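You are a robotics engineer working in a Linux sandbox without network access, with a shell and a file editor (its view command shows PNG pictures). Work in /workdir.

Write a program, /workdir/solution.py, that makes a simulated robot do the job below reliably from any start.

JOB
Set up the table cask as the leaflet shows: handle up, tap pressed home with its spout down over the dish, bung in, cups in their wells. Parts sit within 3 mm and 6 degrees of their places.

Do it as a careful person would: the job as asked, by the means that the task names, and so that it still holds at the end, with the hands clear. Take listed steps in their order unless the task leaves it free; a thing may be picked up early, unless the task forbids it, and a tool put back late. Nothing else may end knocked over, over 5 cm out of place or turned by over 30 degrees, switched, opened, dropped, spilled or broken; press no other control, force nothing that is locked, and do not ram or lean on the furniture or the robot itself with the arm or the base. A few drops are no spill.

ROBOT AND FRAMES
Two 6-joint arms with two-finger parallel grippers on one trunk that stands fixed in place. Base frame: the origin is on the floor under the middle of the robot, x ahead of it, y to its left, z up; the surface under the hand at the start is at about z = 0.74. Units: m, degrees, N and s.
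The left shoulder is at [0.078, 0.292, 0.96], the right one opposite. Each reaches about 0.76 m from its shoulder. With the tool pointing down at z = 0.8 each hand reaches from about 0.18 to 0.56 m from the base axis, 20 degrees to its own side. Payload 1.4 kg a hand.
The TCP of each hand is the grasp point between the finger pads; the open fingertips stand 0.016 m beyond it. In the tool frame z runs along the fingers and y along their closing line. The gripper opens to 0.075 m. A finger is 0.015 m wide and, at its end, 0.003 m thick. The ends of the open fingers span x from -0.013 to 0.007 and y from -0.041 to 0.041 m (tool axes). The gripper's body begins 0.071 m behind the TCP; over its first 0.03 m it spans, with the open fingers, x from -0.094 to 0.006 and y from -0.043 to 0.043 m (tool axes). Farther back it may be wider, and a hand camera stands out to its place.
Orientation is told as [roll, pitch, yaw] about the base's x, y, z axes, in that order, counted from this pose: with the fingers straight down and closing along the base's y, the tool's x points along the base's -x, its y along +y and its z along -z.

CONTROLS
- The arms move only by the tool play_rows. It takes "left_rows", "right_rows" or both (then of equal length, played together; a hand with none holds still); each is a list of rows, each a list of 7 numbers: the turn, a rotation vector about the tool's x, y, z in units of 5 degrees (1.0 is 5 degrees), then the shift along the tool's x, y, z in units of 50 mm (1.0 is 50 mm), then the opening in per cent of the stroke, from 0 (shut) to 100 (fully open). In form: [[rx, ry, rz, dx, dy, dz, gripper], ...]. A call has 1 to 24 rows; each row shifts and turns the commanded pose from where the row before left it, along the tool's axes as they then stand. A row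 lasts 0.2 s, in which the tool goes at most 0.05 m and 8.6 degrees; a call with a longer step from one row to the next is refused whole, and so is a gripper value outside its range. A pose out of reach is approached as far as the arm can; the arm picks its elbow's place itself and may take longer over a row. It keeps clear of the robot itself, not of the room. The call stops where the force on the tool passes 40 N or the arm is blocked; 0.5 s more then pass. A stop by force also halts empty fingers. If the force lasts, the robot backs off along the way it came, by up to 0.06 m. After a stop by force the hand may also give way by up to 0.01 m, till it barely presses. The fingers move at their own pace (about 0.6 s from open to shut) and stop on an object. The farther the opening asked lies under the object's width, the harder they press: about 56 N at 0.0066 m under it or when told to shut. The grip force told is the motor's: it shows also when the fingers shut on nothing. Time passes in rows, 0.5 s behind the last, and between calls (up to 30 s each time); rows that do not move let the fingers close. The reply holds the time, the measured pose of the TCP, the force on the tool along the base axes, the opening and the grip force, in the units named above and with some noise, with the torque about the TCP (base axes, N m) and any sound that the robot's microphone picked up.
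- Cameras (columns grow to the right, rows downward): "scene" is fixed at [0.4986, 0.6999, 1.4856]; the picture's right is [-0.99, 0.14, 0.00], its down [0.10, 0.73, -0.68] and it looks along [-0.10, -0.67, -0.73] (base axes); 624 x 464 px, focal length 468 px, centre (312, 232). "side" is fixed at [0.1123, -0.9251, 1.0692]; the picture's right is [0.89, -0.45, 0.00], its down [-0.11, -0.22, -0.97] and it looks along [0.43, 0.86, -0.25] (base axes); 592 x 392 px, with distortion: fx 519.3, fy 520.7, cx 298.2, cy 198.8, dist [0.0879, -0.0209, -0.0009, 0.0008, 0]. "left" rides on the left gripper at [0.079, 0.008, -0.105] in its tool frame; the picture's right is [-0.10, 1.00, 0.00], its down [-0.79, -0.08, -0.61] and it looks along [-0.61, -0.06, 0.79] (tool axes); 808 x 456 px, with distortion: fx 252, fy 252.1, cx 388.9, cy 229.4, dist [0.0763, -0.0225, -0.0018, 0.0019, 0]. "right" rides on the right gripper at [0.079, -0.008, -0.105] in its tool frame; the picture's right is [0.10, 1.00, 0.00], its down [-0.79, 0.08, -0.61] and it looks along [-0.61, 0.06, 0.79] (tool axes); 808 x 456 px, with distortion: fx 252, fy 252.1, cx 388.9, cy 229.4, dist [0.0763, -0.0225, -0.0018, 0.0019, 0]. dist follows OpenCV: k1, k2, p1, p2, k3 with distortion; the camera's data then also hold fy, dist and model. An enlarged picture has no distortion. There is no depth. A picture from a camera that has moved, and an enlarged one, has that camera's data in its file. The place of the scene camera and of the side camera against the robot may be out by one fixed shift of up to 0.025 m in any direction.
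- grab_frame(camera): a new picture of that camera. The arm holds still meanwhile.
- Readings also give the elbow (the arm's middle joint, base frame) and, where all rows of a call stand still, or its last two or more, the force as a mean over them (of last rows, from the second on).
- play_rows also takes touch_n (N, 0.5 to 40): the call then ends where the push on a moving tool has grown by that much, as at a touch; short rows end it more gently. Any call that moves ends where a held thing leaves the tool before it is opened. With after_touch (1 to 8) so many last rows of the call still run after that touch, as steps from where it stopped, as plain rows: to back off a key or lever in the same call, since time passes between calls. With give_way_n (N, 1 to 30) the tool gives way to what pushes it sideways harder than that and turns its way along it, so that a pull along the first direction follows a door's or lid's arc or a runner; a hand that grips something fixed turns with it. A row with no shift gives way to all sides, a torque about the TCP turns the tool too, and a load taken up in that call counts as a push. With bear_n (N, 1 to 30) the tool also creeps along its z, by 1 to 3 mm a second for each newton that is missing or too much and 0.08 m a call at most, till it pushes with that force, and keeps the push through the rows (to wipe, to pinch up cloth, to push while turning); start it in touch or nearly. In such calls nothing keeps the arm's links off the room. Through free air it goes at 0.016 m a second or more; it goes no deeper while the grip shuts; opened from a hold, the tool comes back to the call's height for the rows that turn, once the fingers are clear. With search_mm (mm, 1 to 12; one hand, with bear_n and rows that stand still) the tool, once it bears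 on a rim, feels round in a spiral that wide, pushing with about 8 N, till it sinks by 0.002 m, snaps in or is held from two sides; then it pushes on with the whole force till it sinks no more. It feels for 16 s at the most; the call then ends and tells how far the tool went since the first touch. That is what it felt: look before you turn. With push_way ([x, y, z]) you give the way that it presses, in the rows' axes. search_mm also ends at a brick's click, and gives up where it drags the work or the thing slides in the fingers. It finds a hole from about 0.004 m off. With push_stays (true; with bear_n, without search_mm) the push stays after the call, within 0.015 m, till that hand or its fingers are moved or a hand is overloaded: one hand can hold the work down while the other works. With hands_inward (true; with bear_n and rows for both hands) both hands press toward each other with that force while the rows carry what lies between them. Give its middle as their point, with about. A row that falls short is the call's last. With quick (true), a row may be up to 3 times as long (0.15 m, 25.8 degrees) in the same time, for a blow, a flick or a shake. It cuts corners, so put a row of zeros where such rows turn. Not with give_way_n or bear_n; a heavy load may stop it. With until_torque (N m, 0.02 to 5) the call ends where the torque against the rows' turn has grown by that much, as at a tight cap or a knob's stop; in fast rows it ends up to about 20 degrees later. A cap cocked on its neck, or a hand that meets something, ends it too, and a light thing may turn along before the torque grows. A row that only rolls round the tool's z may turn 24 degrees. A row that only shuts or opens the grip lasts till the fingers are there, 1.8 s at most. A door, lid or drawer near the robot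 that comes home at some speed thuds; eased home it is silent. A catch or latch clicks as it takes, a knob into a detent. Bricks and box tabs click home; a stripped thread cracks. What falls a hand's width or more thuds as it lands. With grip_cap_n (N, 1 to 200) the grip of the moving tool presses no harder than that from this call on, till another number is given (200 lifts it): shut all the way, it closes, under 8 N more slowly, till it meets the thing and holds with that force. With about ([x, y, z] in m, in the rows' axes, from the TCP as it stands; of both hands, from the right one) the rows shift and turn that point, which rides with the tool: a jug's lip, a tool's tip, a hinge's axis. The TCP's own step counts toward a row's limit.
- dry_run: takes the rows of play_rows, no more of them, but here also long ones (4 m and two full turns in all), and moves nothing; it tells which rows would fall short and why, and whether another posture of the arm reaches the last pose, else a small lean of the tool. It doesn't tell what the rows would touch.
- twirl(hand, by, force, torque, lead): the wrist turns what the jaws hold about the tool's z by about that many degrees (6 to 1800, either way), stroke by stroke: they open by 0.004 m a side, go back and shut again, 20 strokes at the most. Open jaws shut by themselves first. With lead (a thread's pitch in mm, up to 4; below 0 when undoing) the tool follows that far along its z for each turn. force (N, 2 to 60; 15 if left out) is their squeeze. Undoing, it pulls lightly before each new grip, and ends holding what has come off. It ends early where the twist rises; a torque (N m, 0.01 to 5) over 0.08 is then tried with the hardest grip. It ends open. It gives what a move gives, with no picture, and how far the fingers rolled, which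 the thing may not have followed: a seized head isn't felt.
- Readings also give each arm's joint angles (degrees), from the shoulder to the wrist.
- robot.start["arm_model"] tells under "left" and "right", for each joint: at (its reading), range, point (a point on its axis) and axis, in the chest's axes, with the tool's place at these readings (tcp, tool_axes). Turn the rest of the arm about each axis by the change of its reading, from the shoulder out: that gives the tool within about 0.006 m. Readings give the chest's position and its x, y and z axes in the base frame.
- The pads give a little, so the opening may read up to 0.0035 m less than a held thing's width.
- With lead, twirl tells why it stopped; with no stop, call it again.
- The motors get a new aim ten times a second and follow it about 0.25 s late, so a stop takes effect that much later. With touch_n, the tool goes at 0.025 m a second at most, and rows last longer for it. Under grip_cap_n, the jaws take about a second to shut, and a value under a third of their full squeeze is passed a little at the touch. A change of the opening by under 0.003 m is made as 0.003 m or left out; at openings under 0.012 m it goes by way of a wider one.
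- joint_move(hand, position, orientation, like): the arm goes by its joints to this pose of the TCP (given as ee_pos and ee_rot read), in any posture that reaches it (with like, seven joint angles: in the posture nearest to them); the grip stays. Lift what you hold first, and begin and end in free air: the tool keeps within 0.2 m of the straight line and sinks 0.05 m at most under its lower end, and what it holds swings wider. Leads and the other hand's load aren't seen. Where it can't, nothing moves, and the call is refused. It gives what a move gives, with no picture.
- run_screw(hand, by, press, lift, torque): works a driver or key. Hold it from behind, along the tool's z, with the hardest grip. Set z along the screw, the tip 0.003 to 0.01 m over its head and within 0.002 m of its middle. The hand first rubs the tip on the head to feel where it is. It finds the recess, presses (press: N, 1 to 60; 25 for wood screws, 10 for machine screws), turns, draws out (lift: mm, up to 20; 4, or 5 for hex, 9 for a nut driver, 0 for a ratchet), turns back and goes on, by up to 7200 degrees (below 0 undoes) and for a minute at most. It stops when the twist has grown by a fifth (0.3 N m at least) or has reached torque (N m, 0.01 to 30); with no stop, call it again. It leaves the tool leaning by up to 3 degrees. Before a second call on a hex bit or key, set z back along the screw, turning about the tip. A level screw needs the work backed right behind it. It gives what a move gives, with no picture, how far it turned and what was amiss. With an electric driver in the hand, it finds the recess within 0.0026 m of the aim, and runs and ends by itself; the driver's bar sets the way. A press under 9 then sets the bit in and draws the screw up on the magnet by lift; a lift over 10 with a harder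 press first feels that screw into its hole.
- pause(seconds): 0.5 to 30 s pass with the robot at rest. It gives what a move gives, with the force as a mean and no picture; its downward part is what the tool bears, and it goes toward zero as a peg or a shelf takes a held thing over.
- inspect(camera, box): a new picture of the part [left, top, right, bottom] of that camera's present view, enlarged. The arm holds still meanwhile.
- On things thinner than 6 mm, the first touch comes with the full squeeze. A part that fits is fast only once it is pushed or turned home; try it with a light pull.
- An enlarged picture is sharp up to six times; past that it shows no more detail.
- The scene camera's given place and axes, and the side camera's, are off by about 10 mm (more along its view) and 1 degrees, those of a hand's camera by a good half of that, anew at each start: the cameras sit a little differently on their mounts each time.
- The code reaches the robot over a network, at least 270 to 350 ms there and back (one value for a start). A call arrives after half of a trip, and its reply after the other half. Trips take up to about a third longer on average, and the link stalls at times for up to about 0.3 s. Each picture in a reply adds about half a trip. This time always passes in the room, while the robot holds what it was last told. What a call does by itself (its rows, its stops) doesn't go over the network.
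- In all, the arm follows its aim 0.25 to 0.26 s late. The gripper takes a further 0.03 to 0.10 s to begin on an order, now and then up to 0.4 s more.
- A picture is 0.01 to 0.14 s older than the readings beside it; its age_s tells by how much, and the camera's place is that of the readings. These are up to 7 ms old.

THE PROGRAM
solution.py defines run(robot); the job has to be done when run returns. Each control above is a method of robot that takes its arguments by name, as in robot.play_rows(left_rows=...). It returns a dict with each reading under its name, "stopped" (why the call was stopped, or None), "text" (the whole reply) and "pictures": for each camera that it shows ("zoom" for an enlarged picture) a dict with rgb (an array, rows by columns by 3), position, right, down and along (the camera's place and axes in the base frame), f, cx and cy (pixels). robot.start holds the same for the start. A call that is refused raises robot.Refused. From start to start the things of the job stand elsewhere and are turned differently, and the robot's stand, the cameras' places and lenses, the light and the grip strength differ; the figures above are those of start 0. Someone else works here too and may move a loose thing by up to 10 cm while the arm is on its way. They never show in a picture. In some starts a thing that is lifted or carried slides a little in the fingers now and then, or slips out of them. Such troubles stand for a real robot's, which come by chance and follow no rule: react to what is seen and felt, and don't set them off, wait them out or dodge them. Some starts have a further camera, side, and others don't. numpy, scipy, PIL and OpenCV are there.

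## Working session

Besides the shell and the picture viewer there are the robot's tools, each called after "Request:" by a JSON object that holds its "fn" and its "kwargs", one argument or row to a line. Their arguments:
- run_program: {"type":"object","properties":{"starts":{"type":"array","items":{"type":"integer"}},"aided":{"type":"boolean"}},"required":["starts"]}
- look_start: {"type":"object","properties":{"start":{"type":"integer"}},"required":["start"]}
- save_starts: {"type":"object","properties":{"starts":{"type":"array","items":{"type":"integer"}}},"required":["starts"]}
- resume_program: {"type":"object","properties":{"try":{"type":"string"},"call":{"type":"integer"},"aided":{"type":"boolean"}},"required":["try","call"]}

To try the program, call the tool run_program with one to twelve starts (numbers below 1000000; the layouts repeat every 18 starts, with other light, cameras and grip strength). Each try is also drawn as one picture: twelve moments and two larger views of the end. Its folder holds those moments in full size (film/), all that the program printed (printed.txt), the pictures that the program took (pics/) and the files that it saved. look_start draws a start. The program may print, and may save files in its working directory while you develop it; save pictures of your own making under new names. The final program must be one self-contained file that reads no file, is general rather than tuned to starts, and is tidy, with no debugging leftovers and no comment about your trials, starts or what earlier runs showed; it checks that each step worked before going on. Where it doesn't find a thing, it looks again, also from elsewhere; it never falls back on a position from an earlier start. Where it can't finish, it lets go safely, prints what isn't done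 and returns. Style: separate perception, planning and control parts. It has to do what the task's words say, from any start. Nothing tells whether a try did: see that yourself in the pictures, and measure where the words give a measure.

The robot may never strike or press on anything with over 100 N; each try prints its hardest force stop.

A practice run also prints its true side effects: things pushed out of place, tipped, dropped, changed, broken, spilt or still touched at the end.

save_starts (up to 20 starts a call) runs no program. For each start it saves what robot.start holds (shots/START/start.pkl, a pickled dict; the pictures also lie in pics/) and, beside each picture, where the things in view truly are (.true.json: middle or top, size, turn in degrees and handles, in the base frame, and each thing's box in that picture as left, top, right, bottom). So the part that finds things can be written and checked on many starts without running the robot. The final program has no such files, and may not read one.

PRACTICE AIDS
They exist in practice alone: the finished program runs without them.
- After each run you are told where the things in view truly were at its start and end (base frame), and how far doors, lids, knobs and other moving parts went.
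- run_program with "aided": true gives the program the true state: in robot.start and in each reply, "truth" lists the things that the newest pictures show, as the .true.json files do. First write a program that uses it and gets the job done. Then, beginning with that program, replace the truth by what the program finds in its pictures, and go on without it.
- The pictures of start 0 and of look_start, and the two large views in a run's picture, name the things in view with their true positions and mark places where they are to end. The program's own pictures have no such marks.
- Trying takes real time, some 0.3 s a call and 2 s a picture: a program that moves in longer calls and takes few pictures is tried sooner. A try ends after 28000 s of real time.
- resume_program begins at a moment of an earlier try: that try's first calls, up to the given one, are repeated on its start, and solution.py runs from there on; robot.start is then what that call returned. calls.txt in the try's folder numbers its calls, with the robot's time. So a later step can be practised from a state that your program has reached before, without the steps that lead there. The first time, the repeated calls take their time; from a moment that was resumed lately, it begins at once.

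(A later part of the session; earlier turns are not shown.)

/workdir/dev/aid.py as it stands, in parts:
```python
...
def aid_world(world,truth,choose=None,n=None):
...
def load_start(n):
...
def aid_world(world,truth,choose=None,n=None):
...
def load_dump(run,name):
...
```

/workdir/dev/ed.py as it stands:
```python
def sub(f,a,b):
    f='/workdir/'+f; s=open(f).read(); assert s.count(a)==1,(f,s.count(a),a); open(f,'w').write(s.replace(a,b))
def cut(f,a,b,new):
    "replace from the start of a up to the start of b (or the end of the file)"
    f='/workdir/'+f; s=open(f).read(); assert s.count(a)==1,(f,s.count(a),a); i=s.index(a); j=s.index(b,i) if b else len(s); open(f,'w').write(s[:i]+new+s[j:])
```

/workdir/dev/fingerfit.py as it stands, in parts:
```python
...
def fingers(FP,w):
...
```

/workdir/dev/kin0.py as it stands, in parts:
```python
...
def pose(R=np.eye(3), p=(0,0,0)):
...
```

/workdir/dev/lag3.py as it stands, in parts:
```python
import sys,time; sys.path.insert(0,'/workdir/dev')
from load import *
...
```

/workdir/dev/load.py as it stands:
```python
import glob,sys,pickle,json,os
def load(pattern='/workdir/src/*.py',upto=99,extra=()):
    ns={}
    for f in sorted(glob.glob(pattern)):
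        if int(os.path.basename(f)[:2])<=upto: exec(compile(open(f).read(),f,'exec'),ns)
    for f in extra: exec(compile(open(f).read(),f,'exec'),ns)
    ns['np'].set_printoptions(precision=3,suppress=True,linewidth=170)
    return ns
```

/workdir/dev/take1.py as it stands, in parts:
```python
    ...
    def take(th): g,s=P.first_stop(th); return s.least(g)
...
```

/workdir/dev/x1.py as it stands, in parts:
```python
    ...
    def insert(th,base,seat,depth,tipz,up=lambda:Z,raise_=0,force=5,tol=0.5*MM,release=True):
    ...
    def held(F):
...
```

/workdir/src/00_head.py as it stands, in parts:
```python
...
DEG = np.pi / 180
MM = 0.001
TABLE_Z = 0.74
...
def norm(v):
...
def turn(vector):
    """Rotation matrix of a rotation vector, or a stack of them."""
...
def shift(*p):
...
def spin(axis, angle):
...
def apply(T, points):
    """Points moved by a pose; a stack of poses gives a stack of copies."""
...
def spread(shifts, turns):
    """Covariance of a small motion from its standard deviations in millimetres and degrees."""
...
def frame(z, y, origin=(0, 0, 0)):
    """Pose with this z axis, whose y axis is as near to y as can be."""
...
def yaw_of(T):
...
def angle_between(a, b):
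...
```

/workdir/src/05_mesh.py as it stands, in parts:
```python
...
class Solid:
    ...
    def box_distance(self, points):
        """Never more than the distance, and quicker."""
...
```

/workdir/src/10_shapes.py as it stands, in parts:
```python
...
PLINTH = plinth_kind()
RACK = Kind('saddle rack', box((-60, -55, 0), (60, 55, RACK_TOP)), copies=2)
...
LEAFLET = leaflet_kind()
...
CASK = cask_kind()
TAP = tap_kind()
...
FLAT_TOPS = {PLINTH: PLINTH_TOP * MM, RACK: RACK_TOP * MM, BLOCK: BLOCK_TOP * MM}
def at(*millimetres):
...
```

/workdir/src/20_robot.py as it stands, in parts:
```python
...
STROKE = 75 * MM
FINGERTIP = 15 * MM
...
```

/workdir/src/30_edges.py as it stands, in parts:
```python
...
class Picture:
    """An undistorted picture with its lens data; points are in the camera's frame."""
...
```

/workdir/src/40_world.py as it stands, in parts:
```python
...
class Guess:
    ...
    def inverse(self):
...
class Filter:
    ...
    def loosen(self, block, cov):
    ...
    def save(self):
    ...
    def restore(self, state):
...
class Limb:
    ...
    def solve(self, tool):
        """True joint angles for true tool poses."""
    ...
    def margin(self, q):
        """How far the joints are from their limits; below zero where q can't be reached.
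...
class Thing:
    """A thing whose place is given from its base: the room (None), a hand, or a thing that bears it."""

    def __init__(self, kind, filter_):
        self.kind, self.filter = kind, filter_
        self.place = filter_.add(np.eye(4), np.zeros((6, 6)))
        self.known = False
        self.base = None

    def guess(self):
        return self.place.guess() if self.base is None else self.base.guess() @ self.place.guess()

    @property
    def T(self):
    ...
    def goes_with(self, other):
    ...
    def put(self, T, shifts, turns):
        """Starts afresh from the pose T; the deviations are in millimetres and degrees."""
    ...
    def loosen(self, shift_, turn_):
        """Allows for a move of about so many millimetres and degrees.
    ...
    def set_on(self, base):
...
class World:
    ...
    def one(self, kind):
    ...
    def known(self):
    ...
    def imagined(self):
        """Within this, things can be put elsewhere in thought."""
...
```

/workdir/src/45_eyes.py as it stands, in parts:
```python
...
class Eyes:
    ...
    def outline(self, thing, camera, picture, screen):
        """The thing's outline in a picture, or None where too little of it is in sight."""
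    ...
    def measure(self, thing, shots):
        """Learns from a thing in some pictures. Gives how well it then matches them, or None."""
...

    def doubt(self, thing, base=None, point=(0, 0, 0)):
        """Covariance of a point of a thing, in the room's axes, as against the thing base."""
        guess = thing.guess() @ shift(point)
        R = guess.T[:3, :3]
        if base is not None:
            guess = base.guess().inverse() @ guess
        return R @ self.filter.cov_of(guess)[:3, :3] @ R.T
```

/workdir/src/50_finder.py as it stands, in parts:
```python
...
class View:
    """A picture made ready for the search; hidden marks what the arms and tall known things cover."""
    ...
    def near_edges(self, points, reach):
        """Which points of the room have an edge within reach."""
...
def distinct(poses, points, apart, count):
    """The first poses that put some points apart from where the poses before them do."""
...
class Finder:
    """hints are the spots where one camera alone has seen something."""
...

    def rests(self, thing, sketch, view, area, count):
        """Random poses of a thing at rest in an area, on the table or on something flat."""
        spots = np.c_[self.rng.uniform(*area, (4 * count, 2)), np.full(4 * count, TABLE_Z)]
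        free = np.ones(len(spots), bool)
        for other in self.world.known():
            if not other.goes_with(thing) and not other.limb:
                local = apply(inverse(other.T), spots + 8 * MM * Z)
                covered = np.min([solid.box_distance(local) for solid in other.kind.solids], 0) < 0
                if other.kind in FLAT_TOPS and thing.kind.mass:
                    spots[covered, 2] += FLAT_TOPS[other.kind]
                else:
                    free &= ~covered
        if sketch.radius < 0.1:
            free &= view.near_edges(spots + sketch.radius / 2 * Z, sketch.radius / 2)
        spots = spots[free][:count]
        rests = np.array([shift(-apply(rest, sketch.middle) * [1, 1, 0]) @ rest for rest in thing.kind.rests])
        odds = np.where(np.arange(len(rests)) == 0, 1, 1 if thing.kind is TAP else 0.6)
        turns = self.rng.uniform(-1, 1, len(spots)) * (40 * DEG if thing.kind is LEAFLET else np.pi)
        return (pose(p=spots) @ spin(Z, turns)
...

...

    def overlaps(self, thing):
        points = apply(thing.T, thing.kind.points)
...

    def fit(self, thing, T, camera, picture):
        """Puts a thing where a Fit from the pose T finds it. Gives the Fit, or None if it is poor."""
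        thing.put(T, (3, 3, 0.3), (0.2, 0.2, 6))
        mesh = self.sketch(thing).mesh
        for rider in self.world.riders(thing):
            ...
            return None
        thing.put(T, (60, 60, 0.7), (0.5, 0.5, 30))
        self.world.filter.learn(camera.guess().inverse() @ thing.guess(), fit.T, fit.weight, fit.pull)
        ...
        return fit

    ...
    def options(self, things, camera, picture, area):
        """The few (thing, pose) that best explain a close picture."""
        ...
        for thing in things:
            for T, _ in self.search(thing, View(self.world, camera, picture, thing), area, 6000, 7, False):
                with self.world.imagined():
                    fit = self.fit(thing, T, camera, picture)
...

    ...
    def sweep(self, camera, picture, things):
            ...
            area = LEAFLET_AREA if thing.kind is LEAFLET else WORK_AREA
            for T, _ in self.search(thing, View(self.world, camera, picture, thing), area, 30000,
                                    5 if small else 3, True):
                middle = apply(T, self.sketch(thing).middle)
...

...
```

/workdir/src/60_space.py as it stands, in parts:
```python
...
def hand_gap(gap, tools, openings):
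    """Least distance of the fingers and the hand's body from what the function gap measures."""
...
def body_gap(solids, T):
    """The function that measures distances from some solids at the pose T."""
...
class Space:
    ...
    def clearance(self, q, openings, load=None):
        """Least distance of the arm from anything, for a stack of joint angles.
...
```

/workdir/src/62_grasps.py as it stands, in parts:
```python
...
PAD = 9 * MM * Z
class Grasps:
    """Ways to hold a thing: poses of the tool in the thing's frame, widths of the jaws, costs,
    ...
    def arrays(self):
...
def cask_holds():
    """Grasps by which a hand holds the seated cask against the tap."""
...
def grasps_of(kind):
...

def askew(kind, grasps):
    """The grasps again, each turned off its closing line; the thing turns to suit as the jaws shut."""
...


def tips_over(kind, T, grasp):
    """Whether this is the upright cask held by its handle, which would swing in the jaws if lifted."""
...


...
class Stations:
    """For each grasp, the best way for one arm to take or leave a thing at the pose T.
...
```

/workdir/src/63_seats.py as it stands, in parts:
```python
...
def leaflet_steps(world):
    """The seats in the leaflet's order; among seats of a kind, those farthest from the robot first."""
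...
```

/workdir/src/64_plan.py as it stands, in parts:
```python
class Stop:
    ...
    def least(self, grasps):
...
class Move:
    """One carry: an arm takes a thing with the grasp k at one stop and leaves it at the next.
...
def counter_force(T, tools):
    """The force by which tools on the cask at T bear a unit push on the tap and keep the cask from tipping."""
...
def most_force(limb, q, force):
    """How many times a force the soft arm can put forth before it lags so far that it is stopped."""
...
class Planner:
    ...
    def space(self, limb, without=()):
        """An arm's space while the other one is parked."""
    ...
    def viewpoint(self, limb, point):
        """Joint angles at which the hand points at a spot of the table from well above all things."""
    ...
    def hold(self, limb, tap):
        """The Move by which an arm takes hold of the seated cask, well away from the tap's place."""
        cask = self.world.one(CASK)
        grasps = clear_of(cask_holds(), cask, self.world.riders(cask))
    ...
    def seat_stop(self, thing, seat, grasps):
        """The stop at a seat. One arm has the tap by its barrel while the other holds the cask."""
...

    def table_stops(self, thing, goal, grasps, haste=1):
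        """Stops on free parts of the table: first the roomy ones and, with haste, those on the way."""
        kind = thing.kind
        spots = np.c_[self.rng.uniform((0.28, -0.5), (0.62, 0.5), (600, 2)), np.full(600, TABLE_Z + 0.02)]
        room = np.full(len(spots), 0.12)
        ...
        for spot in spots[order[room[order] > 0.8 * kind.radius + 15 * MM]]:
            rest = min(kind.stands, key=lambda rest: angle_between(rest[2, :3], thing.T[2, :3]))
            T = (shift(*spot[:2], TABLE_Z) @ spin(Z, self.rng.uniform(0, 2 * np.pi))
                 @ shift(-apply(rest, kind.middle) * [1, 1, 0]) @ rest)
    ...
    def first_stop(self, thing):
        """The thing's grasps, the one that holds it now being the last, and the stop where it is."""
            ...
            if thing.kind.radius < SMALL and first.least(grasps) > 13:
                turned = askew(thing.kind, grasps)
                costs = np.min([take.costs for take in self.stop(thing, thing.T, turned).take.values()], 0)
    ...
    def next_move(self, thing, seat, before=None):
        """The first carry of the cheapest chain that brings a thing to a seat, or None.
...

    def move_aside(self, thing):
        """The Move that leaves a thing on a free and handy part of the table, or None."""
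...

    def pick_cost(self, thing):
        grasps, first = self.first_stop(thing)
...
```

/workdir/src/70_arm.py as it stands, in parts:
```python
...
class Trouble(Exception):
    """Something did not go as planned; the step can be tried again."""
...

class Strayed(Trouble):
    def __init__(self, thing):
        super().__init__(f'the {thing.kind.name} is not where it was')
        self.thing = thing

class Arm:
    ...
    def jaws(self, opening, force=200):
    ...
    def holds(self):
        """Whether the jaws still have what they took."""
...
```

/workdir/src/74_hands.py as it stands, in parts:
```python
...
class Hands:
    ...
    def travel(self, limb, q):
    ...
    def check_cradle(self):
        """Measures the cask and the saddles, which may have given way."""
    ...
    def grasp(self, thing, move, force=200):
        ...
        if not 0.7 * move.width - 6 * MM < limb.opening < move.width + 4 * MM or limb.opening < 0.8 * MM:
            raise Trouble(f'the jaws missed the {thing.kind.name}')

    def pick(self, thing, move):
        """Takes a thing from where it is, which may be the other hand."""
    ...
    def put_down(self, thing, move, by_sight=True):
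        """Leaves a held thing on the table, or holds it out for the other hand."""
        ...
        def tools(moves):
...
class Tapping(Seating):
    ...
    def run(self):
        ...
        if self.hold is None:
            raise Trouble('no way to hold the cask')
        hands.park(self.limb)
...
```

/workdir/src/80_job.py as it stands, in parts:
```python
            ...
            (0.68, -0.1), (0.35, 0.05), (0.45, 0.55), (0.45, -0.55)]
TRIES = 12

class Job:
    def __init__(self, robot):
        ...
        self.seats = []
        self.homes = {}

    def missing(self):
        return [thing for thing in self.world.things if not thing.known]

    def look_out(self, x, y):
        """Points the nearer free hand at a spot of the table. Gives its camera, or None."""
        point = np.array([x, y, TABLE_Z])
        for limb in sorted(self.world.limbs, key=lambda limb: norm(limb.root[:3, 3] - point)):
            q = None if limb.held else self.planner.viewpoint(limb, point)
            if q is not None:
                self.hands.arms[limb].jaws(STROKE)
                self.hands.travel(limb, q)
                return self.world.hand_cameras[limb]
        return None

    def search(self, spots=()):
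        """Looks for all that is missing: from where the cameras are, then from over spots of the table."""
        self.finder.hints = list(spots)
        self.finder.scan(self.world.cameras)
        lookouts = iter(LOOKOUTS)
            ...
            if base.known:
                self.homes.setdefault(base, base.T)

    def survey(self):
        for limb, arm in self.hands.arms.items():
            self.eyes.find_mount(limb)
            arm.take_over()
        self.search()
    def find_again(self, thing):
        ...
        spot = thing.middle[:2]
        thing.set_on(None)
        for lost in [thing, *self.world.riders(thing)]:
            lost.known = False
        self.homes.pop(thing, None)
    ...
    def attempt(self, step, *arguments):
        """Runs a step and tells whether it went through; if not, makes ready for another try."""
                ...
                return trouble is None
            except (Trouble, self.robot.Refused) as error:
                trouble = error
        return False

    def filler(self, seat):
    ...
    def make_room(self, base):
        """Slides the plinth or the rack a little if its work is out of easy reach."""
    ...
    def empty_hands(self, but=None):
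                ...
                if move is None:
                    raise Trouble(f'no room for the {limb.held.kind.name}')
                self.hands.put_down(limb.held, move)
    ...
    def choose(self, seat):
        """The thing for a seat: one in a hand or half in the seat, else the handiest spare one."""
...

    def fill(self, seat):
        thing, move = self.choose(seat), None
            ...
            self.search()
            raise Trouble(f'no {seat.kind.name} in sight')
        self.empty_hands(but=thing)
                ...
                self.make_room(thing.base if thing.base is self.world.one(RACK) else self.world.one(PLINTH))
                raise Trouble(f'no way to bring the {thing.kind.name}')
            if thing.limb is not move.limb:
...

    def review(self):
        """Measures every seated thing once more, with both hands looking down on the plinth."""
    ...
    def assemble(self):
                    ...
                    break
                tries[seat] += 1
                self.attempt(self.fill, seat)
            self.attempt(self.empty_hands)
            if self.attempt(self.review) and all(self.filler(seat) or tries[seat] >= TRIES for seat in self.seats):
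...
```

View /tmp/m.png

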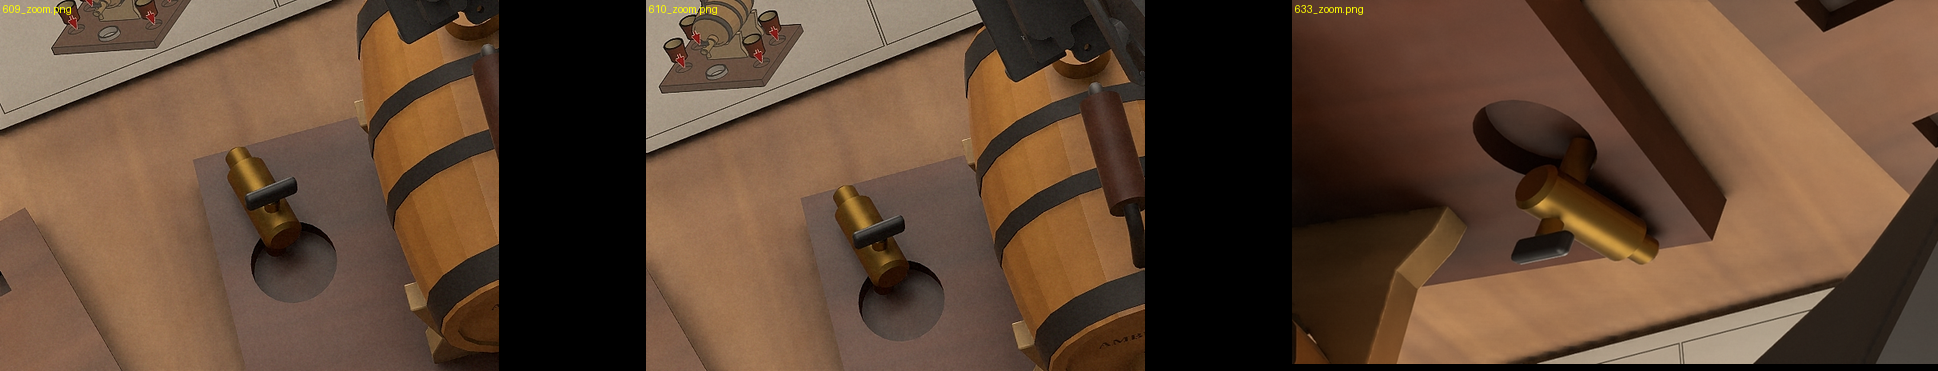

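```bash
cd /workdir; cat > /tmp/e2.py <<'EOF'
import sys; sys.path.insert(0,'/workdir/dev')
from ed import *
sub('src/40_world.py','''    """A thing whose place is given from its base: the room (None), a hand, or a thing that bears it."""
''','''    """A thing whose place is given from its base: the room (None), a hand, or a thing that bears it.

    tumbled tells that it has fallen or been knocked, so that it may lie in any way.
    """
''')
sub('src/40_world.py','''        self.known = False
        self.base = None
''','''        self.known = self.tumbled = False
        self.base = None
''')
cut('src/50_finder.py','    def rests(self, thing','    def overlaps(self','''    def rests(self, thing, sketch, view, area, count, anyhow):
        """Random poses of a thing in an area, on the table or on something flat: at rest, or turned anyhow."""
        spots = np.c_[self.rng.uniform(*area, (4 * count, 2)), np.full(4 * count, TABLE_Z)]
        free = np.ones(len(spots), bool)
        for other in self.world.known():
            if not other.goes_with(thing) and not other.limb:
                local = apply(inverse(other.T), spots + 8 * MM * Z)
                covered = np.min([solid.box_distance(local) for solid in other.kind.solids], 0) < 0
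                if other.kind in FLAT_TOPS and thing.kind.mass:
                    spots[covered, 2] += FLAT_TOPS[other.kind]
                else:
                    free &= ~covered
        if sketch.radius < 0.1:
            free &= view.near_edges(spots + sketch.radius / 2 * Z, sketch.radius / 2)
        spots = spots[free][:count]
        rests = thing.kind.rests
        odds = np.where(np.arange(len(rests)) == 0, 1, 1 if thing.kind is TAP else 0.6)
        if anyhow:
            turned = pose(Rotation.random(500, self.rng).as_matrix())
            lowest = apply(turned, thing.kind.points)[..., 2].min(1)
            rests, odds = shift(np.outer(-lowest - 4 * MM, Z)) @ turned, np.ones(len(turned))
        rests = np.array([shift(-apply(rest, sketch.middle) * [1, 1, 0]) @ rest for rest in rests])
        turns = self.rng.uniform(-1, 1, len(spots)) * (40 * DEG if thing.kind is LEAFLET else np.pi)
        return (pose(p=spots) @ spin(Z, turns)
                @ rests[self.rng.choice(len(rests), len(spots), p=odds / odds.sum())])

    def search(self, thing, view, area, count, keep, by_place=False, anyhow=False):
        """The poses in an area that best fit a view; distinct in place or in pose."""
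        sketch = self.sketch(thing)
        poses = self.rests(thing, sketch, view, area, count, anyhow)
        if not len(poses):
            return []
        marks = sketch.middle + sketch.radius * np.array([Z, -Z] if thing.kind.round else [Z, -Z, X, Y])
        slack = np.clip(sketch.radius / 4, 5 * MM, 25 * MM)
        for seeds in (200, 100, 50, 30, 0):
            scores = np.concatenate([view.scores(sketch, part, slack)
                                     for part in np.array_split(poses, 1 + len(poses) // 4000)])
            poses = poses[np.argsort(-scores)[:3000]]
            if seeds:
                brood = 120 if anyhow else 30
                poses = np.repeat(poses[distinct(poses, marks, 1.5 * slack, seeds)], brood, 0)
                jolts = self.rng.normal(size=(2, len(poses), 3)) * 0.6 * slack
                jolts[:, ::brood] = 0
                middle = pose(p=apply(poses, sketch.middle[None])[:, 0])
                poses = (middle @ pose(turn(jolts[0] * [anyhow, anyhow, 1] * 1.5 / sketch.radius), jolts[1] * [1, 1, 0])
                         @ inverse(middle) @ poses)
                slack *= 0.62
        return poses[distinct(poses, marks.mean(0, keepdims=True) if by_place else marks,
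                              sketch.radius * (0.7 if by_place else 0.3), keep)]

''')
sub('src/50_finder.py','''        thing.put(T, (3, 3, 0.3), (0.2, 0.2, 6))
''','''        rise, tilt = (8, 8) if thing.tumbled else (0.7, 0.5)
        thing.put(T, (3, 3, rise / 2), (tilt / 2, tilt / 2, 6))
''')
sub('src/50_finder.py','thing.put(T, (60, 60, 0.7), (0.5, 0.5, 30))','thing.put(T, (60, 60, rise), (tilt, tilt, 30))')
sub('src/50_finder.py','''            for T, _ in self.search(thing, View(self.world, camera, picture, thing), area, 6000, 7, False):
''','''            view = View(self.world, camera, picture, thing)
            poses = [*self.search(thing, view, area, 6000, 7)]
            if thing.tumbled:
                poses += [*self.search(thing, view, area, 40000, 7, anyhow=True)]
            for T in poses:
''')
sub('src/50_finder.py','''            for T, _ in self.search(thing, View(self.world, camera, picture, thing), area, 30000,
                                    5 if small else 3, True):''','''            view = View(self.world, camera, picture, thing)
            for T in self.search(thing, view, area, 30000, 5 if small else 3, by_place=True):''')
sub('src/45_eyes.py','''    def doubt(self''','''    def find_handle(self, cask):
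        """Tries every turn of the cask about its axis, since its round body matches in all of them."""
        shots = self.shots(cask, rim=45 * MM)
        before = self.filter.save()
        best = 0, before
        for angle in np.arange(0, 360, 15) * DEG:
            self.filter.restore(before)
            cask.place.value = cask.place.value @ spin(Z, angle)
            self.filter.loosen(cask.place, spread((2, 2, 0), (0, 0, 6)))
            best = max(best, (self.measure(cask, shots) or 0, self.filter.save()), key=lambda tried: tried[0])
        self.filter.restore(best[1])

    def doubt(self''')
EOF
python /tmp/e2.py; grep -n "doubt" src/*.py; cat > dev/tumble1.py <<'EOF'
import sys,time,json; sys.path.insert(0,'/workdir/dev')
from load import *
from PIL import Image
globals().update(load(extra=['/workdir/dev/aid.py']))
def pic(run,n):
    d=json.load(open(f'/workdir/runs/{run}/pics/{n:03d}_zoom.json')); d['rgb']=np.array(Image.open(f'/workdir/runs/{run}/pics/{n:03d}_zoom.png').convert('RGB')); return Picture(d)
w,d=load_dump('020_start5','w0540t'); F=Finder(w,Eyes(None,w)); tap=w.one(TAP); tap.set_on(None); tap.known=False; tap.tumbled=True; cam=w.fixed_cameras[0]
for n,m in ((609,(0.613,-0.056)),(610,(0.641,-0.077))):
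  for rep in range(2):
    p=pic('020_start5',n); t=time.time(); r=F.sketch(tap).radius
    o=F.options([tap],cam,p,np.array(m)+np.array([[-1],[1]])*(20*MM+0.3*r)); print(n,f'{time.time()-t:.0f}s')
    for th,T in o:
        with w.imagined():
            f=F.fit(th,T,cam,p); print('   ',f and (round(f.match,2),round(f.merit,2),round(f.outline.length)),th.middle,th.T[2,:3],round(yaw_of(th.T)/DEG))
EOF
OMP_NUM_THREADS=1 python dev/tumble1.py
```

```text
src/45_eyes.py:155:    def doubt(self, thing, base=None, point=(0, 0, 0)):
609 3s
    (0.89, 0.64, 599) [ 0.618 -0.056  0.771] [-0.181  0.972  0.153] -83
    (0.79, 0.59, 573) [ 0.617 -0.055  0.772] [-0.308  0.94   0.149] -84
    (0.75, 0.59, 568) [ 0.617 -0.056  0.773] [-0.119 -0.982  0.149] 100
    (0.73, 0.57, 564) [ 0.618 -0.055  0.771] [ 0.107 -0.984  0.144] 98
609 2s
    (0.89, 0.67, 598) [ 0.618 -0.056  0.77 ] [-0.181  0.972  0.152] -83
    (0.74, 0.59, 565) [ 0.618 -0.056  0.771] [-0.116 -0.983  0.145] 100
    (0.77, 0.59, 551) [ 0.616 -0.055  0.774] [-0.308  0.939  0.153] -84
    (0.71, 0.56, 558) [ 0.617 -0.056  0.775] [ 0.335 -0.929  0.154] 95
    (0.75, 0.52, 610) [ 0.616 -0.055  0.778] [-0.171  0.977  0.127] -83
610 2s
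    (0.89, 0.68, 598) [ 0.618 -0.056  0.77 ] [-0.182  0.971  0.154] -83
    (0.77, 0.6, 618) [ 0.617 -0.055  0.772] [-0.368  0.918  0.149] -85
    (0.73, 0.59, 567) [ 0.617 -0.055  0.773] [-0.16  -0.976  0.147] 100
610 2s
    (0.9, 0.66, 598) [ 0.618 -0.056  0.77 ] [-0.182  0.971  0.154] -83
    (0.88, 0.62, 611) [ 0.617 -0.056  0.773] [-0.173  0.973  0.154] -83
    (0.71, 0.56, 595) [ 0.617 -0.056  0.773] [-0.111 -0.983  0.15 ] 100
```

```bash
cd /workdir; cat > /tmp/e3.py <<'EOF'
import sys; sys.path.insert(0,'/workdir/dev')
from ed import *
cut('src/45_eyes.py','\n    def doubt(self',None,'')
sub('src/70_arm.py','''class Strayed(Trouble):
    def __init__(self, thing):
        super().__init__(f'the {thing.kind.name} is not where it was')
''','''class Stumped(Trouble):
    """There is no plan, and little hope that another try finds one."""


class Strayed(Trouble):
    def __init__(self, thing):
        super().__init__(f'the {thing.kind.name} is not where it was')
''')
sub('src/74_hands.py',"raise Trouble(f'the jaws missed the {thing.kind.name}')","raise Strayed(thing)")
sub('src/74_hands.py',"raise Trouble('no way to hold the cask')","raise Stumped('no way to hold the cask')")
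# put down anyhow
sub('src/64_plan.py','''    def table_stops(self, thing, goal, grasps, haste=1):
        """Stops on free parts of the table: first the roomy ones and, with haste, those on the way."""
        kind = thing.kind
''','''    def table_stops(self, thing, goal, grasps, haste=1, rest=None):
        """Stops on free parts of the table: first the roomy ones and, with haste, those on the way."""
        kind = thing.kind
        if rest is None:
            rest = min(kind.stands, key=lambda stand: angle_between(stand[2, :3], thing.T[2, :3]))
''')
sub('src/64_plan.py','''            rest = min(kind.stands, key=lambda rest: angle_between(rest[2, :3], thing.T[2, :3]))
''','')
cut('src/64_plan.py','    def move_aside(self, thing):','    def pick_cost','''    def move_aside(self, thing, rest=None):
        """The Move that leaves a thing on a free and handy part of the table, or None.

        A held thing that can't be stood there is brought down just as it hangs in the fingers.
        """
        grasps, first = self.first_stop(thing)
        moves = []
        for count, stop in enumerate(itertools.islice(self.table_stops(thing, thing.T, grasps, 0, rest), 120)):
            for limb in [thing.limb] if thing.limb else self.world.limbs:
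                costs = (first.take[limb].costs + stop.bring[limb].costs + grasps.costs
                         + 2 * min(stop.least(grasps), 50))
                if np.isfinite(costs.min()):
                    moves.append(Move(limb, grasps, costs.argmin(), [first, stop], costs.min()))
            if len(moves) > 12 or moves and count > 40:
                break
        if not moves and thing.limb and rest is None:
            hanging = frame(-Z, Y) @ thing.place.value
            lowest = min(apply(hanging, thing.kind.points)[:, 2].min(), -FINGERTIP - 1 * MM)
            return self.move_aside(thing, shift(-lowest * Z) @ hanging)
        return min(moves, key=lambda move: move.cost, default=None)

''')
cut('src/80_job.py','    def look_out(self, x, y):','    def search(','''    def look_out(self, x, y):
        """Points the nearer free hand at a spot of the table. Gives its camera, or None."""
        point = np.array([x, y, TABLE_Z])
        for limb in sorted(self.world.limbs, key=lambda limb: norm(limb.root[:3, 3] - point)):
            q = None if limb.held else self.planner.viewpoint(limb, point)
            if q is not None:
                self.hands.arms[limb].jaws(STROKE)
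                self.hands.travel(limb, q)
                return self.world.hand_cameras[limb]
        return None

''')
sub('src/80_job.py','''        self.finder.hints = list(spots)
''','''        sought = self.missing()
        self.finder.hints = list(spots)
''')
sub('src/80_job.py','''                self.homes.setdefault(base, base.T)
''','''                self.homes.setdefault(base, base.T)
        cask = self.world.one(CASK)
        if cask in sought and cask.known:
            self.look_out(*cask.middle[:2])
            self.eyes.find_handle(cask)
''')
sub('src/80_job.py','''        thing.set_on(None)
        for lost in''','''        thing.set_on(None)
        thing.tumbled = thing.kind.mass > 0
        for lost in''')
sub('src/80_job.py',"raise Trouble(f'no room for the {limb.held.kind.name}')","raise Stumped(f'no room for the {limb.held.kind.name}')")
sub('src/80_job.py',"raise Trouble(f'no {seat.kind.name} in sight')","raise Stumped(f'no {seat.kind.name} in sight')")
sub('src/80_job.py',"raise Trouble(f'no way to bring the {thing.kind.name}')","raise Stumped(f'no way to bring the {thing.kind.name}')")
sub('src/80_job.py','''            except (Trouble, self.robot.Refused) as error:
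                trouble = error
''','''            except (Trouble, self.robot.Refused) as error:
                trouble = error
                self.setbacks += 4 if isinstance(error, Stumped) else 1
''')
sub('src/80_job.py','''        self.homes = {}
''','''        self.homes = {}
        self.setbacks = 0
''')
cut('src/80_job.py','    def fill(self, seat):','    def review','''    def unload_saddles(self, cradle):
        """Lifts the cask, so that a saddle that has given way under it can right itself."""
        cask = self.world.one(CASK)
        self.empty_hands()
        move = self.planner.next_move(cask, cradle)
        if move is None:
            raise Stumped('no way to lift the cask')
        self.hands.pick(cask, move)
        self.hands.check_cradle()

    def fill(self, seat):
        cradle = next(other for other in self.seats if other.kind is CASK)
        if seat in cradle.needs and cradle.holds(cradle.thing(self.world), 15):
            return self.unload_saddles(cradle)
        thing, move = self.choose(seat), None
        if thing is None:
            self.search()
            raise Stumped(f'no {seat.kind.name} in sight')
        self.empty_hands(but=thing)
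        for _ in range(10):
            move = self.planner.next_move(thing, seat, move)
            if move is None:
                self.make_room(thing.base if thing.base is self.world.one(RACK) else self.world.one(PLINTH))
                raise Stumped(f'no way to bring the {thing.kind.name}')
            if thing.limb is not move.limb:
                self.hands.pick(thing, move)
            elif move.via:
                self.hands.put_down(thing, move)
            else:
                return (Tapping if seat.kind is TAP else Seating)(self.hands, thing, seat, move).run()

'''.replace('cradle.thing(self.world)','self.world.one(CASK)'))
sub('src/80_job.py','''                tries[seat] += 1
                self.attempt(self.fill, seat)
''','''                self.setbacks = 0
                self.attempt(self.fill, seat)
                tries[seat] += max(self.setbacks, 1)
''')
sub('src/80_job.py','TRIES = 12','TRIES = 14')
EOF
python /tmp/e3.py; cat > dev/hold1.py <<'EOF'
import sys,time; sys.path.insert(0,'/workdir/dev')
from load import *
globals().update(load(extra=['/workdir/dev/aid.py']))
print(len(cask_holds().costs))
for run,name in (('020_start0','w0331'),('020_start1','w0277'),('020_start2','w0312'),('020_start3','w0341'),('020_start5','w0403')):
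    w,d=load_dump(run,name); P=Planner(w); tap=w.one(TAP); cask=w.one(CASK); seat=leaflet_steps(w)[4]; G=grasps_of(TAP)
    t=time.time(); S=P.seat_stop(tap,seat,G); print(run,cask.middle,f'{time.time()-t:.1f}s')
    for l in w.limbs:
        h=P.hold(w.other(l),tap)
        if h:
            T=h.goal@h.grasp; q=h.limb.solve(T); c=S.bring[l].costs+G.costs; k=c.argmin()
            print('   pusher',l.name,f'hold cost {h.cost:.1f} most {most_force(h.limb,q,counter_force(cask.T,T)):.0f} dir {T[:3,2].round(1)} | tap cost {c.min():.1f} n {np.isfinite(c).sum()} most {most_force(l,l.solve(S.bring[l].tools[k]),-seat.up):.0f}',(G.tools[k,:3,3]/MM).round(),G.tools[k,:3,2].round(1))
EOF
OMP_NUM_THREADS=1 python dev/hold1.py
```

```text
1079
020_start0 [ 0.538 -0.034  0.883] 1.0s
   pusher left hold cost 10.3 most 19 dir [-0.   1.  -0.2] | tap cost 12.9 n 24 most 57 [ 0. -0. 40.] [ 0.  -0.3 -1. ]
   pusher right hold cost 9.9 most 17 dir [ 0.  -1.  -0.3] | tap cost 12.2 n 24 most 54 [ 0.  2. 43.] [ 0.  -0.3 -1. ]
020_start1 [0.535 0.064 0.882] 1.0s
   pusher left hold cost 10.0 most 17 dir [-0.   1.  -0.2] | tap cost 12.3 n 24 most 55 [ 0.  2. 43.] [ 0.  -0.3 -1. ]
   pusher right hold cost 6.7 most 24 dir [ 0.  -0.8 -0.6] | tap cost 9.1 n 24 most 76 [ 0. -1. 40.] [ 0.  -0.2 -1. ]
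020_start2 [ 0.502 -0.001  0.883] 1.1s
   pusher left hold cost 7.4 most 23 dir [-0.   0.8 -0.6] | tap cost 10.0 n 24 most 58 [ 0. -0. 40.] [ 0.  -0.3 -1. ]
   pusher right hold cost 8.4 most 21 dir [ 0.  -0.7 -0.7] | tap cost 10.9 n 24 most 58 [ 0. -0. 40.] [ 0.  -0.3 -1. ]
020_start3 [ 0.569 -0.067  0.882] 1.1s
   pusher left hold cost 13.7 most 14 dir [ 0.7  0.1 -0.7] | tap cost 16.5 n 20 most 56 [ 0. -0. 40.] [ 0.  -0.3 -1. ]
   pusher right hold cost 10.9 most 17 dir [ 0.2 -1.   0.2] | tap cost 13.0 n 24 most 44 [ 0.  2. 43.] [ 0.  -0.3 -1. ]
020_start5 [ 0.554 -0.155  0.882] 1.0s
   pusher left hold cost 11.1 most 15 dir [ 0.6  0.1 -0.8] | tap cost 13.4 n 23 most 73 [ 0. -1. 40.] [ 0.  -0.2 -1. ]
   pusher right hold cost 12.9 most 16 dir [ 0.2 -1.   0. ] | tap cost 15.3 n 24 most 50 [ 0. -0. 40.] [ 0.  -0.3 -1. ]
```

```bash
cd /workdir; export OMP_NUM_THREADS=1; (timeout 560 python dev/plantest.py full 6 7 8 9 10 11 > /tmp/pa.txt 2>&1 &) ; timeout 560 python dev/plantest.py full 12 13 14 15 16 17 > /tmp/pb.txt 2>&1; sleep 5; cat /tmp/pa.txt /tmp/pb.txt
```

```text
== 6 | plinth [100 1 0 0 7 0 0 0 0 0] tow [-27. -27.] 18 l c5 w14 crowd 0 -> [0 0 0 0 0 0 0 0 0 0] 153s | saddle [100 100] tow [-0. -0.] -23 l c9 w15 crowd 0 -> [0 1] 27s
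     sad:l7(0s) sad:l8(0s) dis:l5(1s) cas:lT22(12s) tap:lTA35(8s) bun:l5(1s) cup:l4(2s) cup:r5(1s) cup:l3(2s) cup:r4(1s)
== 7 | plinth [0 0 0 0 0 0 10 0 0 0] tow [-19.  -0.] -12 l c5 w14 crowd 0 -> [0 0 0 0 0 0 1 0 0 0] 242s | saddle [3 100] tow [ -0. -19.] -23 l c8 w13 crowd 0 -> [0 3] 39s
== 12 | plinth [1 0 0 0 1 0 0 0 0 0] 17s | saddle [0 0] 1s
     sad:lT14(4s) sad:l6(1s) dis:l7(1s) cas:r6(2s) tap:lA33(10s) bun:l5(1s) cup:l4(1s) cup:r4(1s) cup:l4(2s) cup:r3(2s)
== 13 | plinth [1 0 0 0 0 0 0 0 0 0] 14s | saddle [0 100] tow [-19.   0.] 12 l c5 w12 crowd 0 -> [0 0] 30s
     sad:l11(0s) sad:l6(0s) dis:l5(1s) cas:rT21(11s) tap:rTA38(17s) bun:r4(1s) cup:l4(1s) cup:r4(1s) cup:r5(1s) cup:r3(1s)
== 14 | plinth [0 0 1 0 0 0 100 2 0 0] tow [-38.  -0.] 23 l c6 w14 crowd 0 -> [0 0 1 0 0 0 0 3 0 0] 127s | saddle [0 6] tow [ 0. -0.] -12 l c5 w12 crowd 0 -> [0 0] 13s
     sad:l4(1s) sad:l7(0s) dis:l7(1s) cas:rT21(5s) tap:lA25(9s) bun:l3(1s) cup:l7(1s) cup:rT16(7s) cup:l4(2s) cup:r4(2s)
== 15 | plinth [0 0 0 0 0 0 0 1 0 0] 16s | saddle [0 2] 1s
     sad:l4(1s) sad:l8(0s) dis:l5(1s) cas:rT27(10s) tap:rA21(12s) bun:l4(1s) cup:l5(1s) cup:r7(1s) cup:r4(2s) cup:r4(1s)
== 16 | plinth [0 0 0 0 0 0 0 0 0 0] 15s | saddle [1 100] tow [ 0. -0.] -18 l c7 w12 crowd 0 -> [0 1] 52s
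     sad:l6(1s) sad:l6(1s) dis:l6(1s) cas:rT27(12s) tap:lA30(8s) bun:l4(1s) cup:l4(2s) cup:r4(2s) cup:l5(2s) cup:r3(2s)
```

```bash
cd /workdir; export OMP_NUM_THREADS=1; (timeout 900 python dev/plantest.py full 9 10 11 17 > /tmp/pa.txt 2>&1 &) ; cat > dev/tap8.py <<'EOF'
import sys,time; sys.path.insert(0,'/workdir/dev')
from load import *
globals().update(load(upto=69,extra=['/workdir/dev/aid.py']))
n=int(sys.argv[1])
st,tr=load_start(n); w=World(st); aid_world(w,tr,lambda th,G,t:pickle.load(open(f'/workdir/shots/{n}/tap.pkl','rb')) if th.kind is TAP else G[0],n); P=Planner(w)
for t in w.known(): print(t.kind.name,t.middle,round(yaw_of(t.T)/DEG),t.T[:3,2].round(2) if t.kind is TAP else '')
tap=w.one(TAP); print(tap.T)
for G in (grasps_of(TAP),askew(TAP,grasps_of(TAP))):
  for l in w.limbs:
    tools=tap.T@G.tools; q=l.solve(tools); m=l.margin(q); ok=m>0
    sp=P.space(l,[tap]); c=sp.clearance(q[ok],G.openings[ok]) if ok.any() else np.zeros(0)
    S=Stations(sp,TAP,tap.T,G)
    print(l.name,len(tools),'reach',ok.sum(),'clear',(c>1.2*MM).sum(),'best',np.sort(c)[-3:]/MM,'stations',np.isfinite(S.costs).sum())
EOF
python dev/tap8.py 8; ls shots/8/pics; python mont.py /tmp/m.png 2 1 shots/8/pics/000_scene.png shots/8/pics/000_left.png
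```

```text
plinth [ 0.479 -0.049  0.752] -88 
leaflet [ 0.81  -0.04   0.873] 0 
cask [ 0.596 -0.266  0.816] -100 
saddle rack [0.562 0.186 0.748] -89 
tap block [0.45 0.18 0.75] -90 
saddle [0.532 0.185 0.789] -89 
saddle [0.592 0.186 0.789] -89 
cup [ 0.398 -0.375  0.763] 139 
cup [ 0.658 -0.394  0.763] 53 
cup [ 0.483 -0.379  0.763] -13 
cup [ 0.478 -0.229  0.763] 176 
dish [0.376 0.321 0.751] -23 
tap [0.663 0.023 0.749] -90 [-1.    0.04  0.01]
bung [0.385 0.118 0.754] -160 
[[ 0.001  0.042 -0.999  0.678]
 [-0.17   0.985  0.042  0.023]
 [ 0.985  0.17   0.008  0.749]
 [ 0.     0.     0.     1.   ]]
left 1862 reach 118 clear 0 best [-29.1   -18.814  -7.288] stations 0
right 1862 reach 125 clear 0 best [-29.587 -18.814  -7.288] stations 0
left 4758 reach 297 clear 0 best [-7.47  -3.78  -3.124] stations 0
right 4758 reach 297 clear 0 best [-12.339 -10.071  -6.211] stations 0
000_left.json
000_left.png
000_left.true.json
000_right.json
000_right.png
000_right.true.json
000_scene.json
000_scene.png
000_scene.true.json
000_side.json
000_side.png
000_side.true.json
```

View /tmp/m.png

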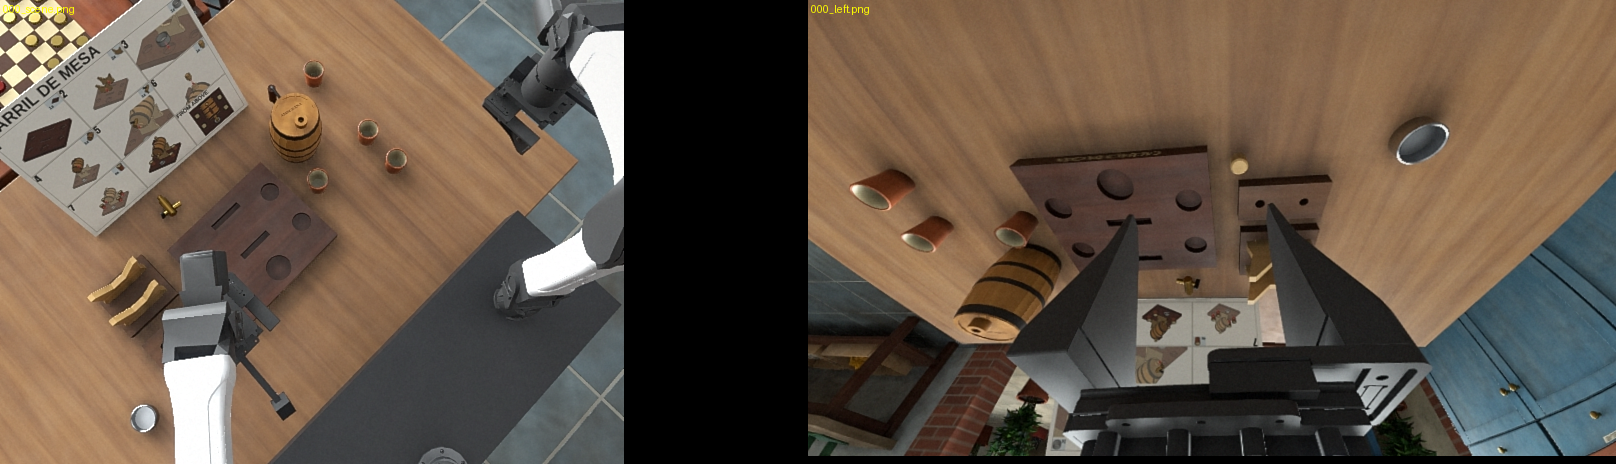

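```bash
cd /workdir; export OMP_NUM_THREADS=1; cat > /tmp/e4.py <<'EOF'
import sys; sys.path.insert(0,'/workdir/dev')
from ed import *
cut('src/62_grasps.py','def askew(kind, grasps):','def tips_over','''def askew(kind, T, grasps):
    """The grasps again, each turned off its closing line; the thing at T turns to suit as the jaws shut."""
    pads = grasps.tools[:, None] @ shift(PAD)
    upright = np.multiply.outer(T[2, :3] @ pads[:, 0, :3, :3], [-1, -0.5, 0.5, 1])
    axes = np.concatenate([np.swapaxes(upright, 1, 2), np.tile([X, -X, Z, -Z], (len(pads), 1, 1))], 1)
    tools = (pads @ pose(turn(axes * 24 * DEG)) @ shift(-PAD)).reshape(-1, 4, 4)
    widths, costs, holds = (np.repeat(a, axes.shape[1]) for a in grasps.arrays()[1:])
    sizes = norm(axes).ravel()
    turned = Grasps(tools, widths + 5 * MM * sizes, costs + 9 * sizes, holds)
    return turned[hand_gap(body_gap(kind.solids, np.eye(4)), tools, turned.openings) > 1.6 * MM]


''')
sub('src/64_plan.py','askew(thing.kind, grasps)','askew(thing.kind, thing.T, grasps)')
sub('dev/tap8.py','askew(TAP,grasps_of(TAP))','askew(TAP,tap.T,grasps_of(TAP))')
EOF
python /tmp/e4.py; cat >> dev/tap8.py <<'EOF'
    k=np.flatnonzero(ok)[np.argsort(-c)[:4]]
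    for i in k: print('    ',(G.tools[i,:3,3]/MM).round(),G.tools[i,:3,1].round(1),'dir',tools[i,:3,2].round(2),f'w {G.widths[i]/MM:.0f} margin {m[i]/DEG:.1f} cost {S.costs[i]:.1f}',(q[i]/DEG).round())
EOF
python dev/tap8.py 8 | tail -20; cat /tmp/pa.txt
```

```text
left 1862 reach 118 clear 0 best [-29.1   -18.814  -7.288] stations 0
     [ 7. -1. 35.] [0. 1. 0.] dir [ 0.71  0.09 -0.7 ] w 47 margin 1.2 cost inf [-31.  82.  31.  29. -26. -16.]
     [ 5. -1. 36.] [0. 1. 0.] dir [ 0.81  0.07 -0.59] w 47 margin 8.6 cost inf [-32.  73.  57.   4. -29. -12.]
     [ 0.  1. 40.] [-1.   0.3  0. ] dir [ 0.87 -0.45 -0.2 ] w 18 margin 25.7 cost inf [-20.  76.  87. -61.   7. -67.]
     [ 4. -1. 37.] [0. 1. 0.] dir [ 0.89  0.04 -0.45] w 47 margin 14.9 cost inf [-33.  70.  70. -17. -31.  -8.]
right 1862 reach 125 clear 0 best [-29.587 -18.814  -7.288] stations 0
     [ 7. -1. 35.] [0. 1. 0.] dir [ 0.71  0.09 -0.7 ] w 47 margin 1.9 cost inf [31. 81. 35. 23. 17. 32.]
     [ 5. -1. 36.] [0. 1. 0.] dir [ 0.81  0.07 -0.59] w 47 margin 7.8 cost inf [33. 74. 55.  2. 22. 30.]
     [ 4. -1. 37.] [0. 1. 0.] dir [ 0.89  0.04 -0.45] w 47 margin 12.4 cost inf [ 35.  72.  65. -15.  28.  27.]
     [ 4. -7. 37.] [-0.9 -0.5 -0. ] dir [ 0.49  0.82 -0.31] w 18 margin 5.8 cost inf [  24.   77.   80.  -44.  -34. -111.]
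left 10007 reach 767 clear 0 best [-7.288 -3.78  -3.124] stations 0
     [ 7.  3. 34.] [-0.3  0.9 -0.2] dir [ 0.52 -0.3  -0.8 ] w 52 margin 0.3 cost inf [-23.  84.  24.  36.   4. -12.]
     [ 6.  3. 35.] [-0.3  0.9 -0.3] dir [ 0.63 -0.32 -0.71] w 52 margin 8.0 cost inf [-24.  71.  55.  10.   2.  -9.]
     [ 6.  1. 36.] [ 0.   1.  -0.2] dir [ 0.71 -0.06 -0.7 ] w 50 margin 5.2 cost inf [-30.  75.  47.  16. -17.  -5.]
     [ 6.  2. 35.] [ 0.   0.9 -0.4] dir [ 0.68 -0.2  -0.7 ] w 52 margin 7.8 cost inf [-28.  71.  55.  10.  -8.   6.]
right 10007 reach 785 clear 0 best [-7.288 -7.288 -6.211] stations 0
     [16. 13. 32.] [-0.3  0.2  0.9] dir [ 0.43  0.64 -0.64] w 9 margin 3.3 cost inf [ 27.  78.  41.  16. -22. -41.]
     [ 7. -3. 34.] [0.  0.9 0.4] dir [ 0.61  0.37 -0.7 ] w 52 margin 3.2 cost inf [28. 78. 40. 17. -3. 11.]
     [ 7. -2. 35.] [0.  1.  0.2] dir [ 0.67  0.24 -0.7 ] w 50 margin 3.4 cost inf [30. 78. 41. 17.  7. 21.]
     [ 6. -6. 18.] [-0.3  0.2  0.9] dir [ 0.43  0.64 -0.64] w 56 margin 2.1 cost inf [ 25.  82.  36.  17. -24. -42.]
```

```bash
cd /workdir; export OMP_NUM_THREADS=1; cat > dev/tap8b.py <<'EOF'
import sys,time; sys.path.insert(0,'/workdir/dev')
from load import *
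globals().update(load(upto=69,extra=['/workdir/dev/aid.py']))
n=int(sys.argv[1])
st,tr=load_start(n); w=World(st); aid_world(w,tr,lambda th,G,t:pickle.load(open(f'/workdir/shots/{n}/tap.pkl','rb')) if th.kind is TAP else G[0],n); P=Planner(w)
tap=w.one(TAP); rng=np.random.default_rng(0); N=60000
# any hand pose with a level closing line near the tap: how far can the pads reach?
for l in w.limbs:
    yaw=rng.uniform(-60,60,N)*DEG; tilt=rng.uniform(20,56,N)*DEG; side=rng.uniform(-15,15,N)*DEG
    p=np.c_[rng.uniform(0.63,0.69,N),np.full(N,0.023),rng.uniform(0.746,0.756,N)]
    T=pose(p=p)@spin(Z,yaw)@spin(X,side)@spin(Y,-tilt)@frame(-Z,Y)@at(0,0,-10)
    q=l.solve(T); m=l.margin(q); ok=m>0.5*DEG; sp=P.space(l,[tap]); c=np.full(N,-1.); c[ok]=sp.clearance(q[ok],np.full(ok.sum(),0.04)); ok=c>1.5*MM
    print(l.name,ok.sum())
    for a in range(-60,60,15):
        k=np.flatnonzero(ok&(yaw>a*DEG)&(yaw<(a+15)*DEG))
        if len(k): i=k[p[k,0].argmax()]; print('   yaw',a,len(k),p[i],f'tilt {tilt[i]/DEG:.0f} side {side[i]/DEG:.0f} clear {c[i]/MM:.1f}')
EOF
python dev/tap8b.py 8; cat /tmp/pa.txt
```

```text
left 1446
   yaw -60 9 [0.669 0.023 0.754] tilt 42 side 15 clear 2.2
   yaw -45 261 [0.684 0.023 0.756] tilt 48 side 6 clear 3.3
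   yaw -30 487 [0.679 0.023 0.756] tilt 46 side -15 clear 1.9
   yaw -15 388 [0.678 0.023 0.756] tilt 43 side -10 clear 2.3
   yaw 0 212 [0.672 0.023 0.754] tilt 40 side -14 clear 3.0
   yaw 15 84 [0.661 0.023 0.754] tilt 40 side -15 clear 2.7
   yaw 30 5 [0.642 0.023 0.753] tilt 41 side -13 clear 1.8
right 336
   yaw -30 2 [0.637 0.023 0.754] tilt 42 side 12 clear 3.4
   yaw -15 31 [0.646 0.023 0.753] tilt 41 side 13 clear 2.4
   yaw 0 53 [0.652 0.023 0.755] tilt 43 side 9 clear 4.1
   yaw 15 94 [0.652 0.023 0.754] tilt 43 side 4 clear 4.2
   yaw 30 103 [0.657 0.023 0.755] tilt 43 side -13 clear 2.5
   yaw 45 53 [0.655 0.023 0.752] tilt 42 side -12 clear 2.0
```

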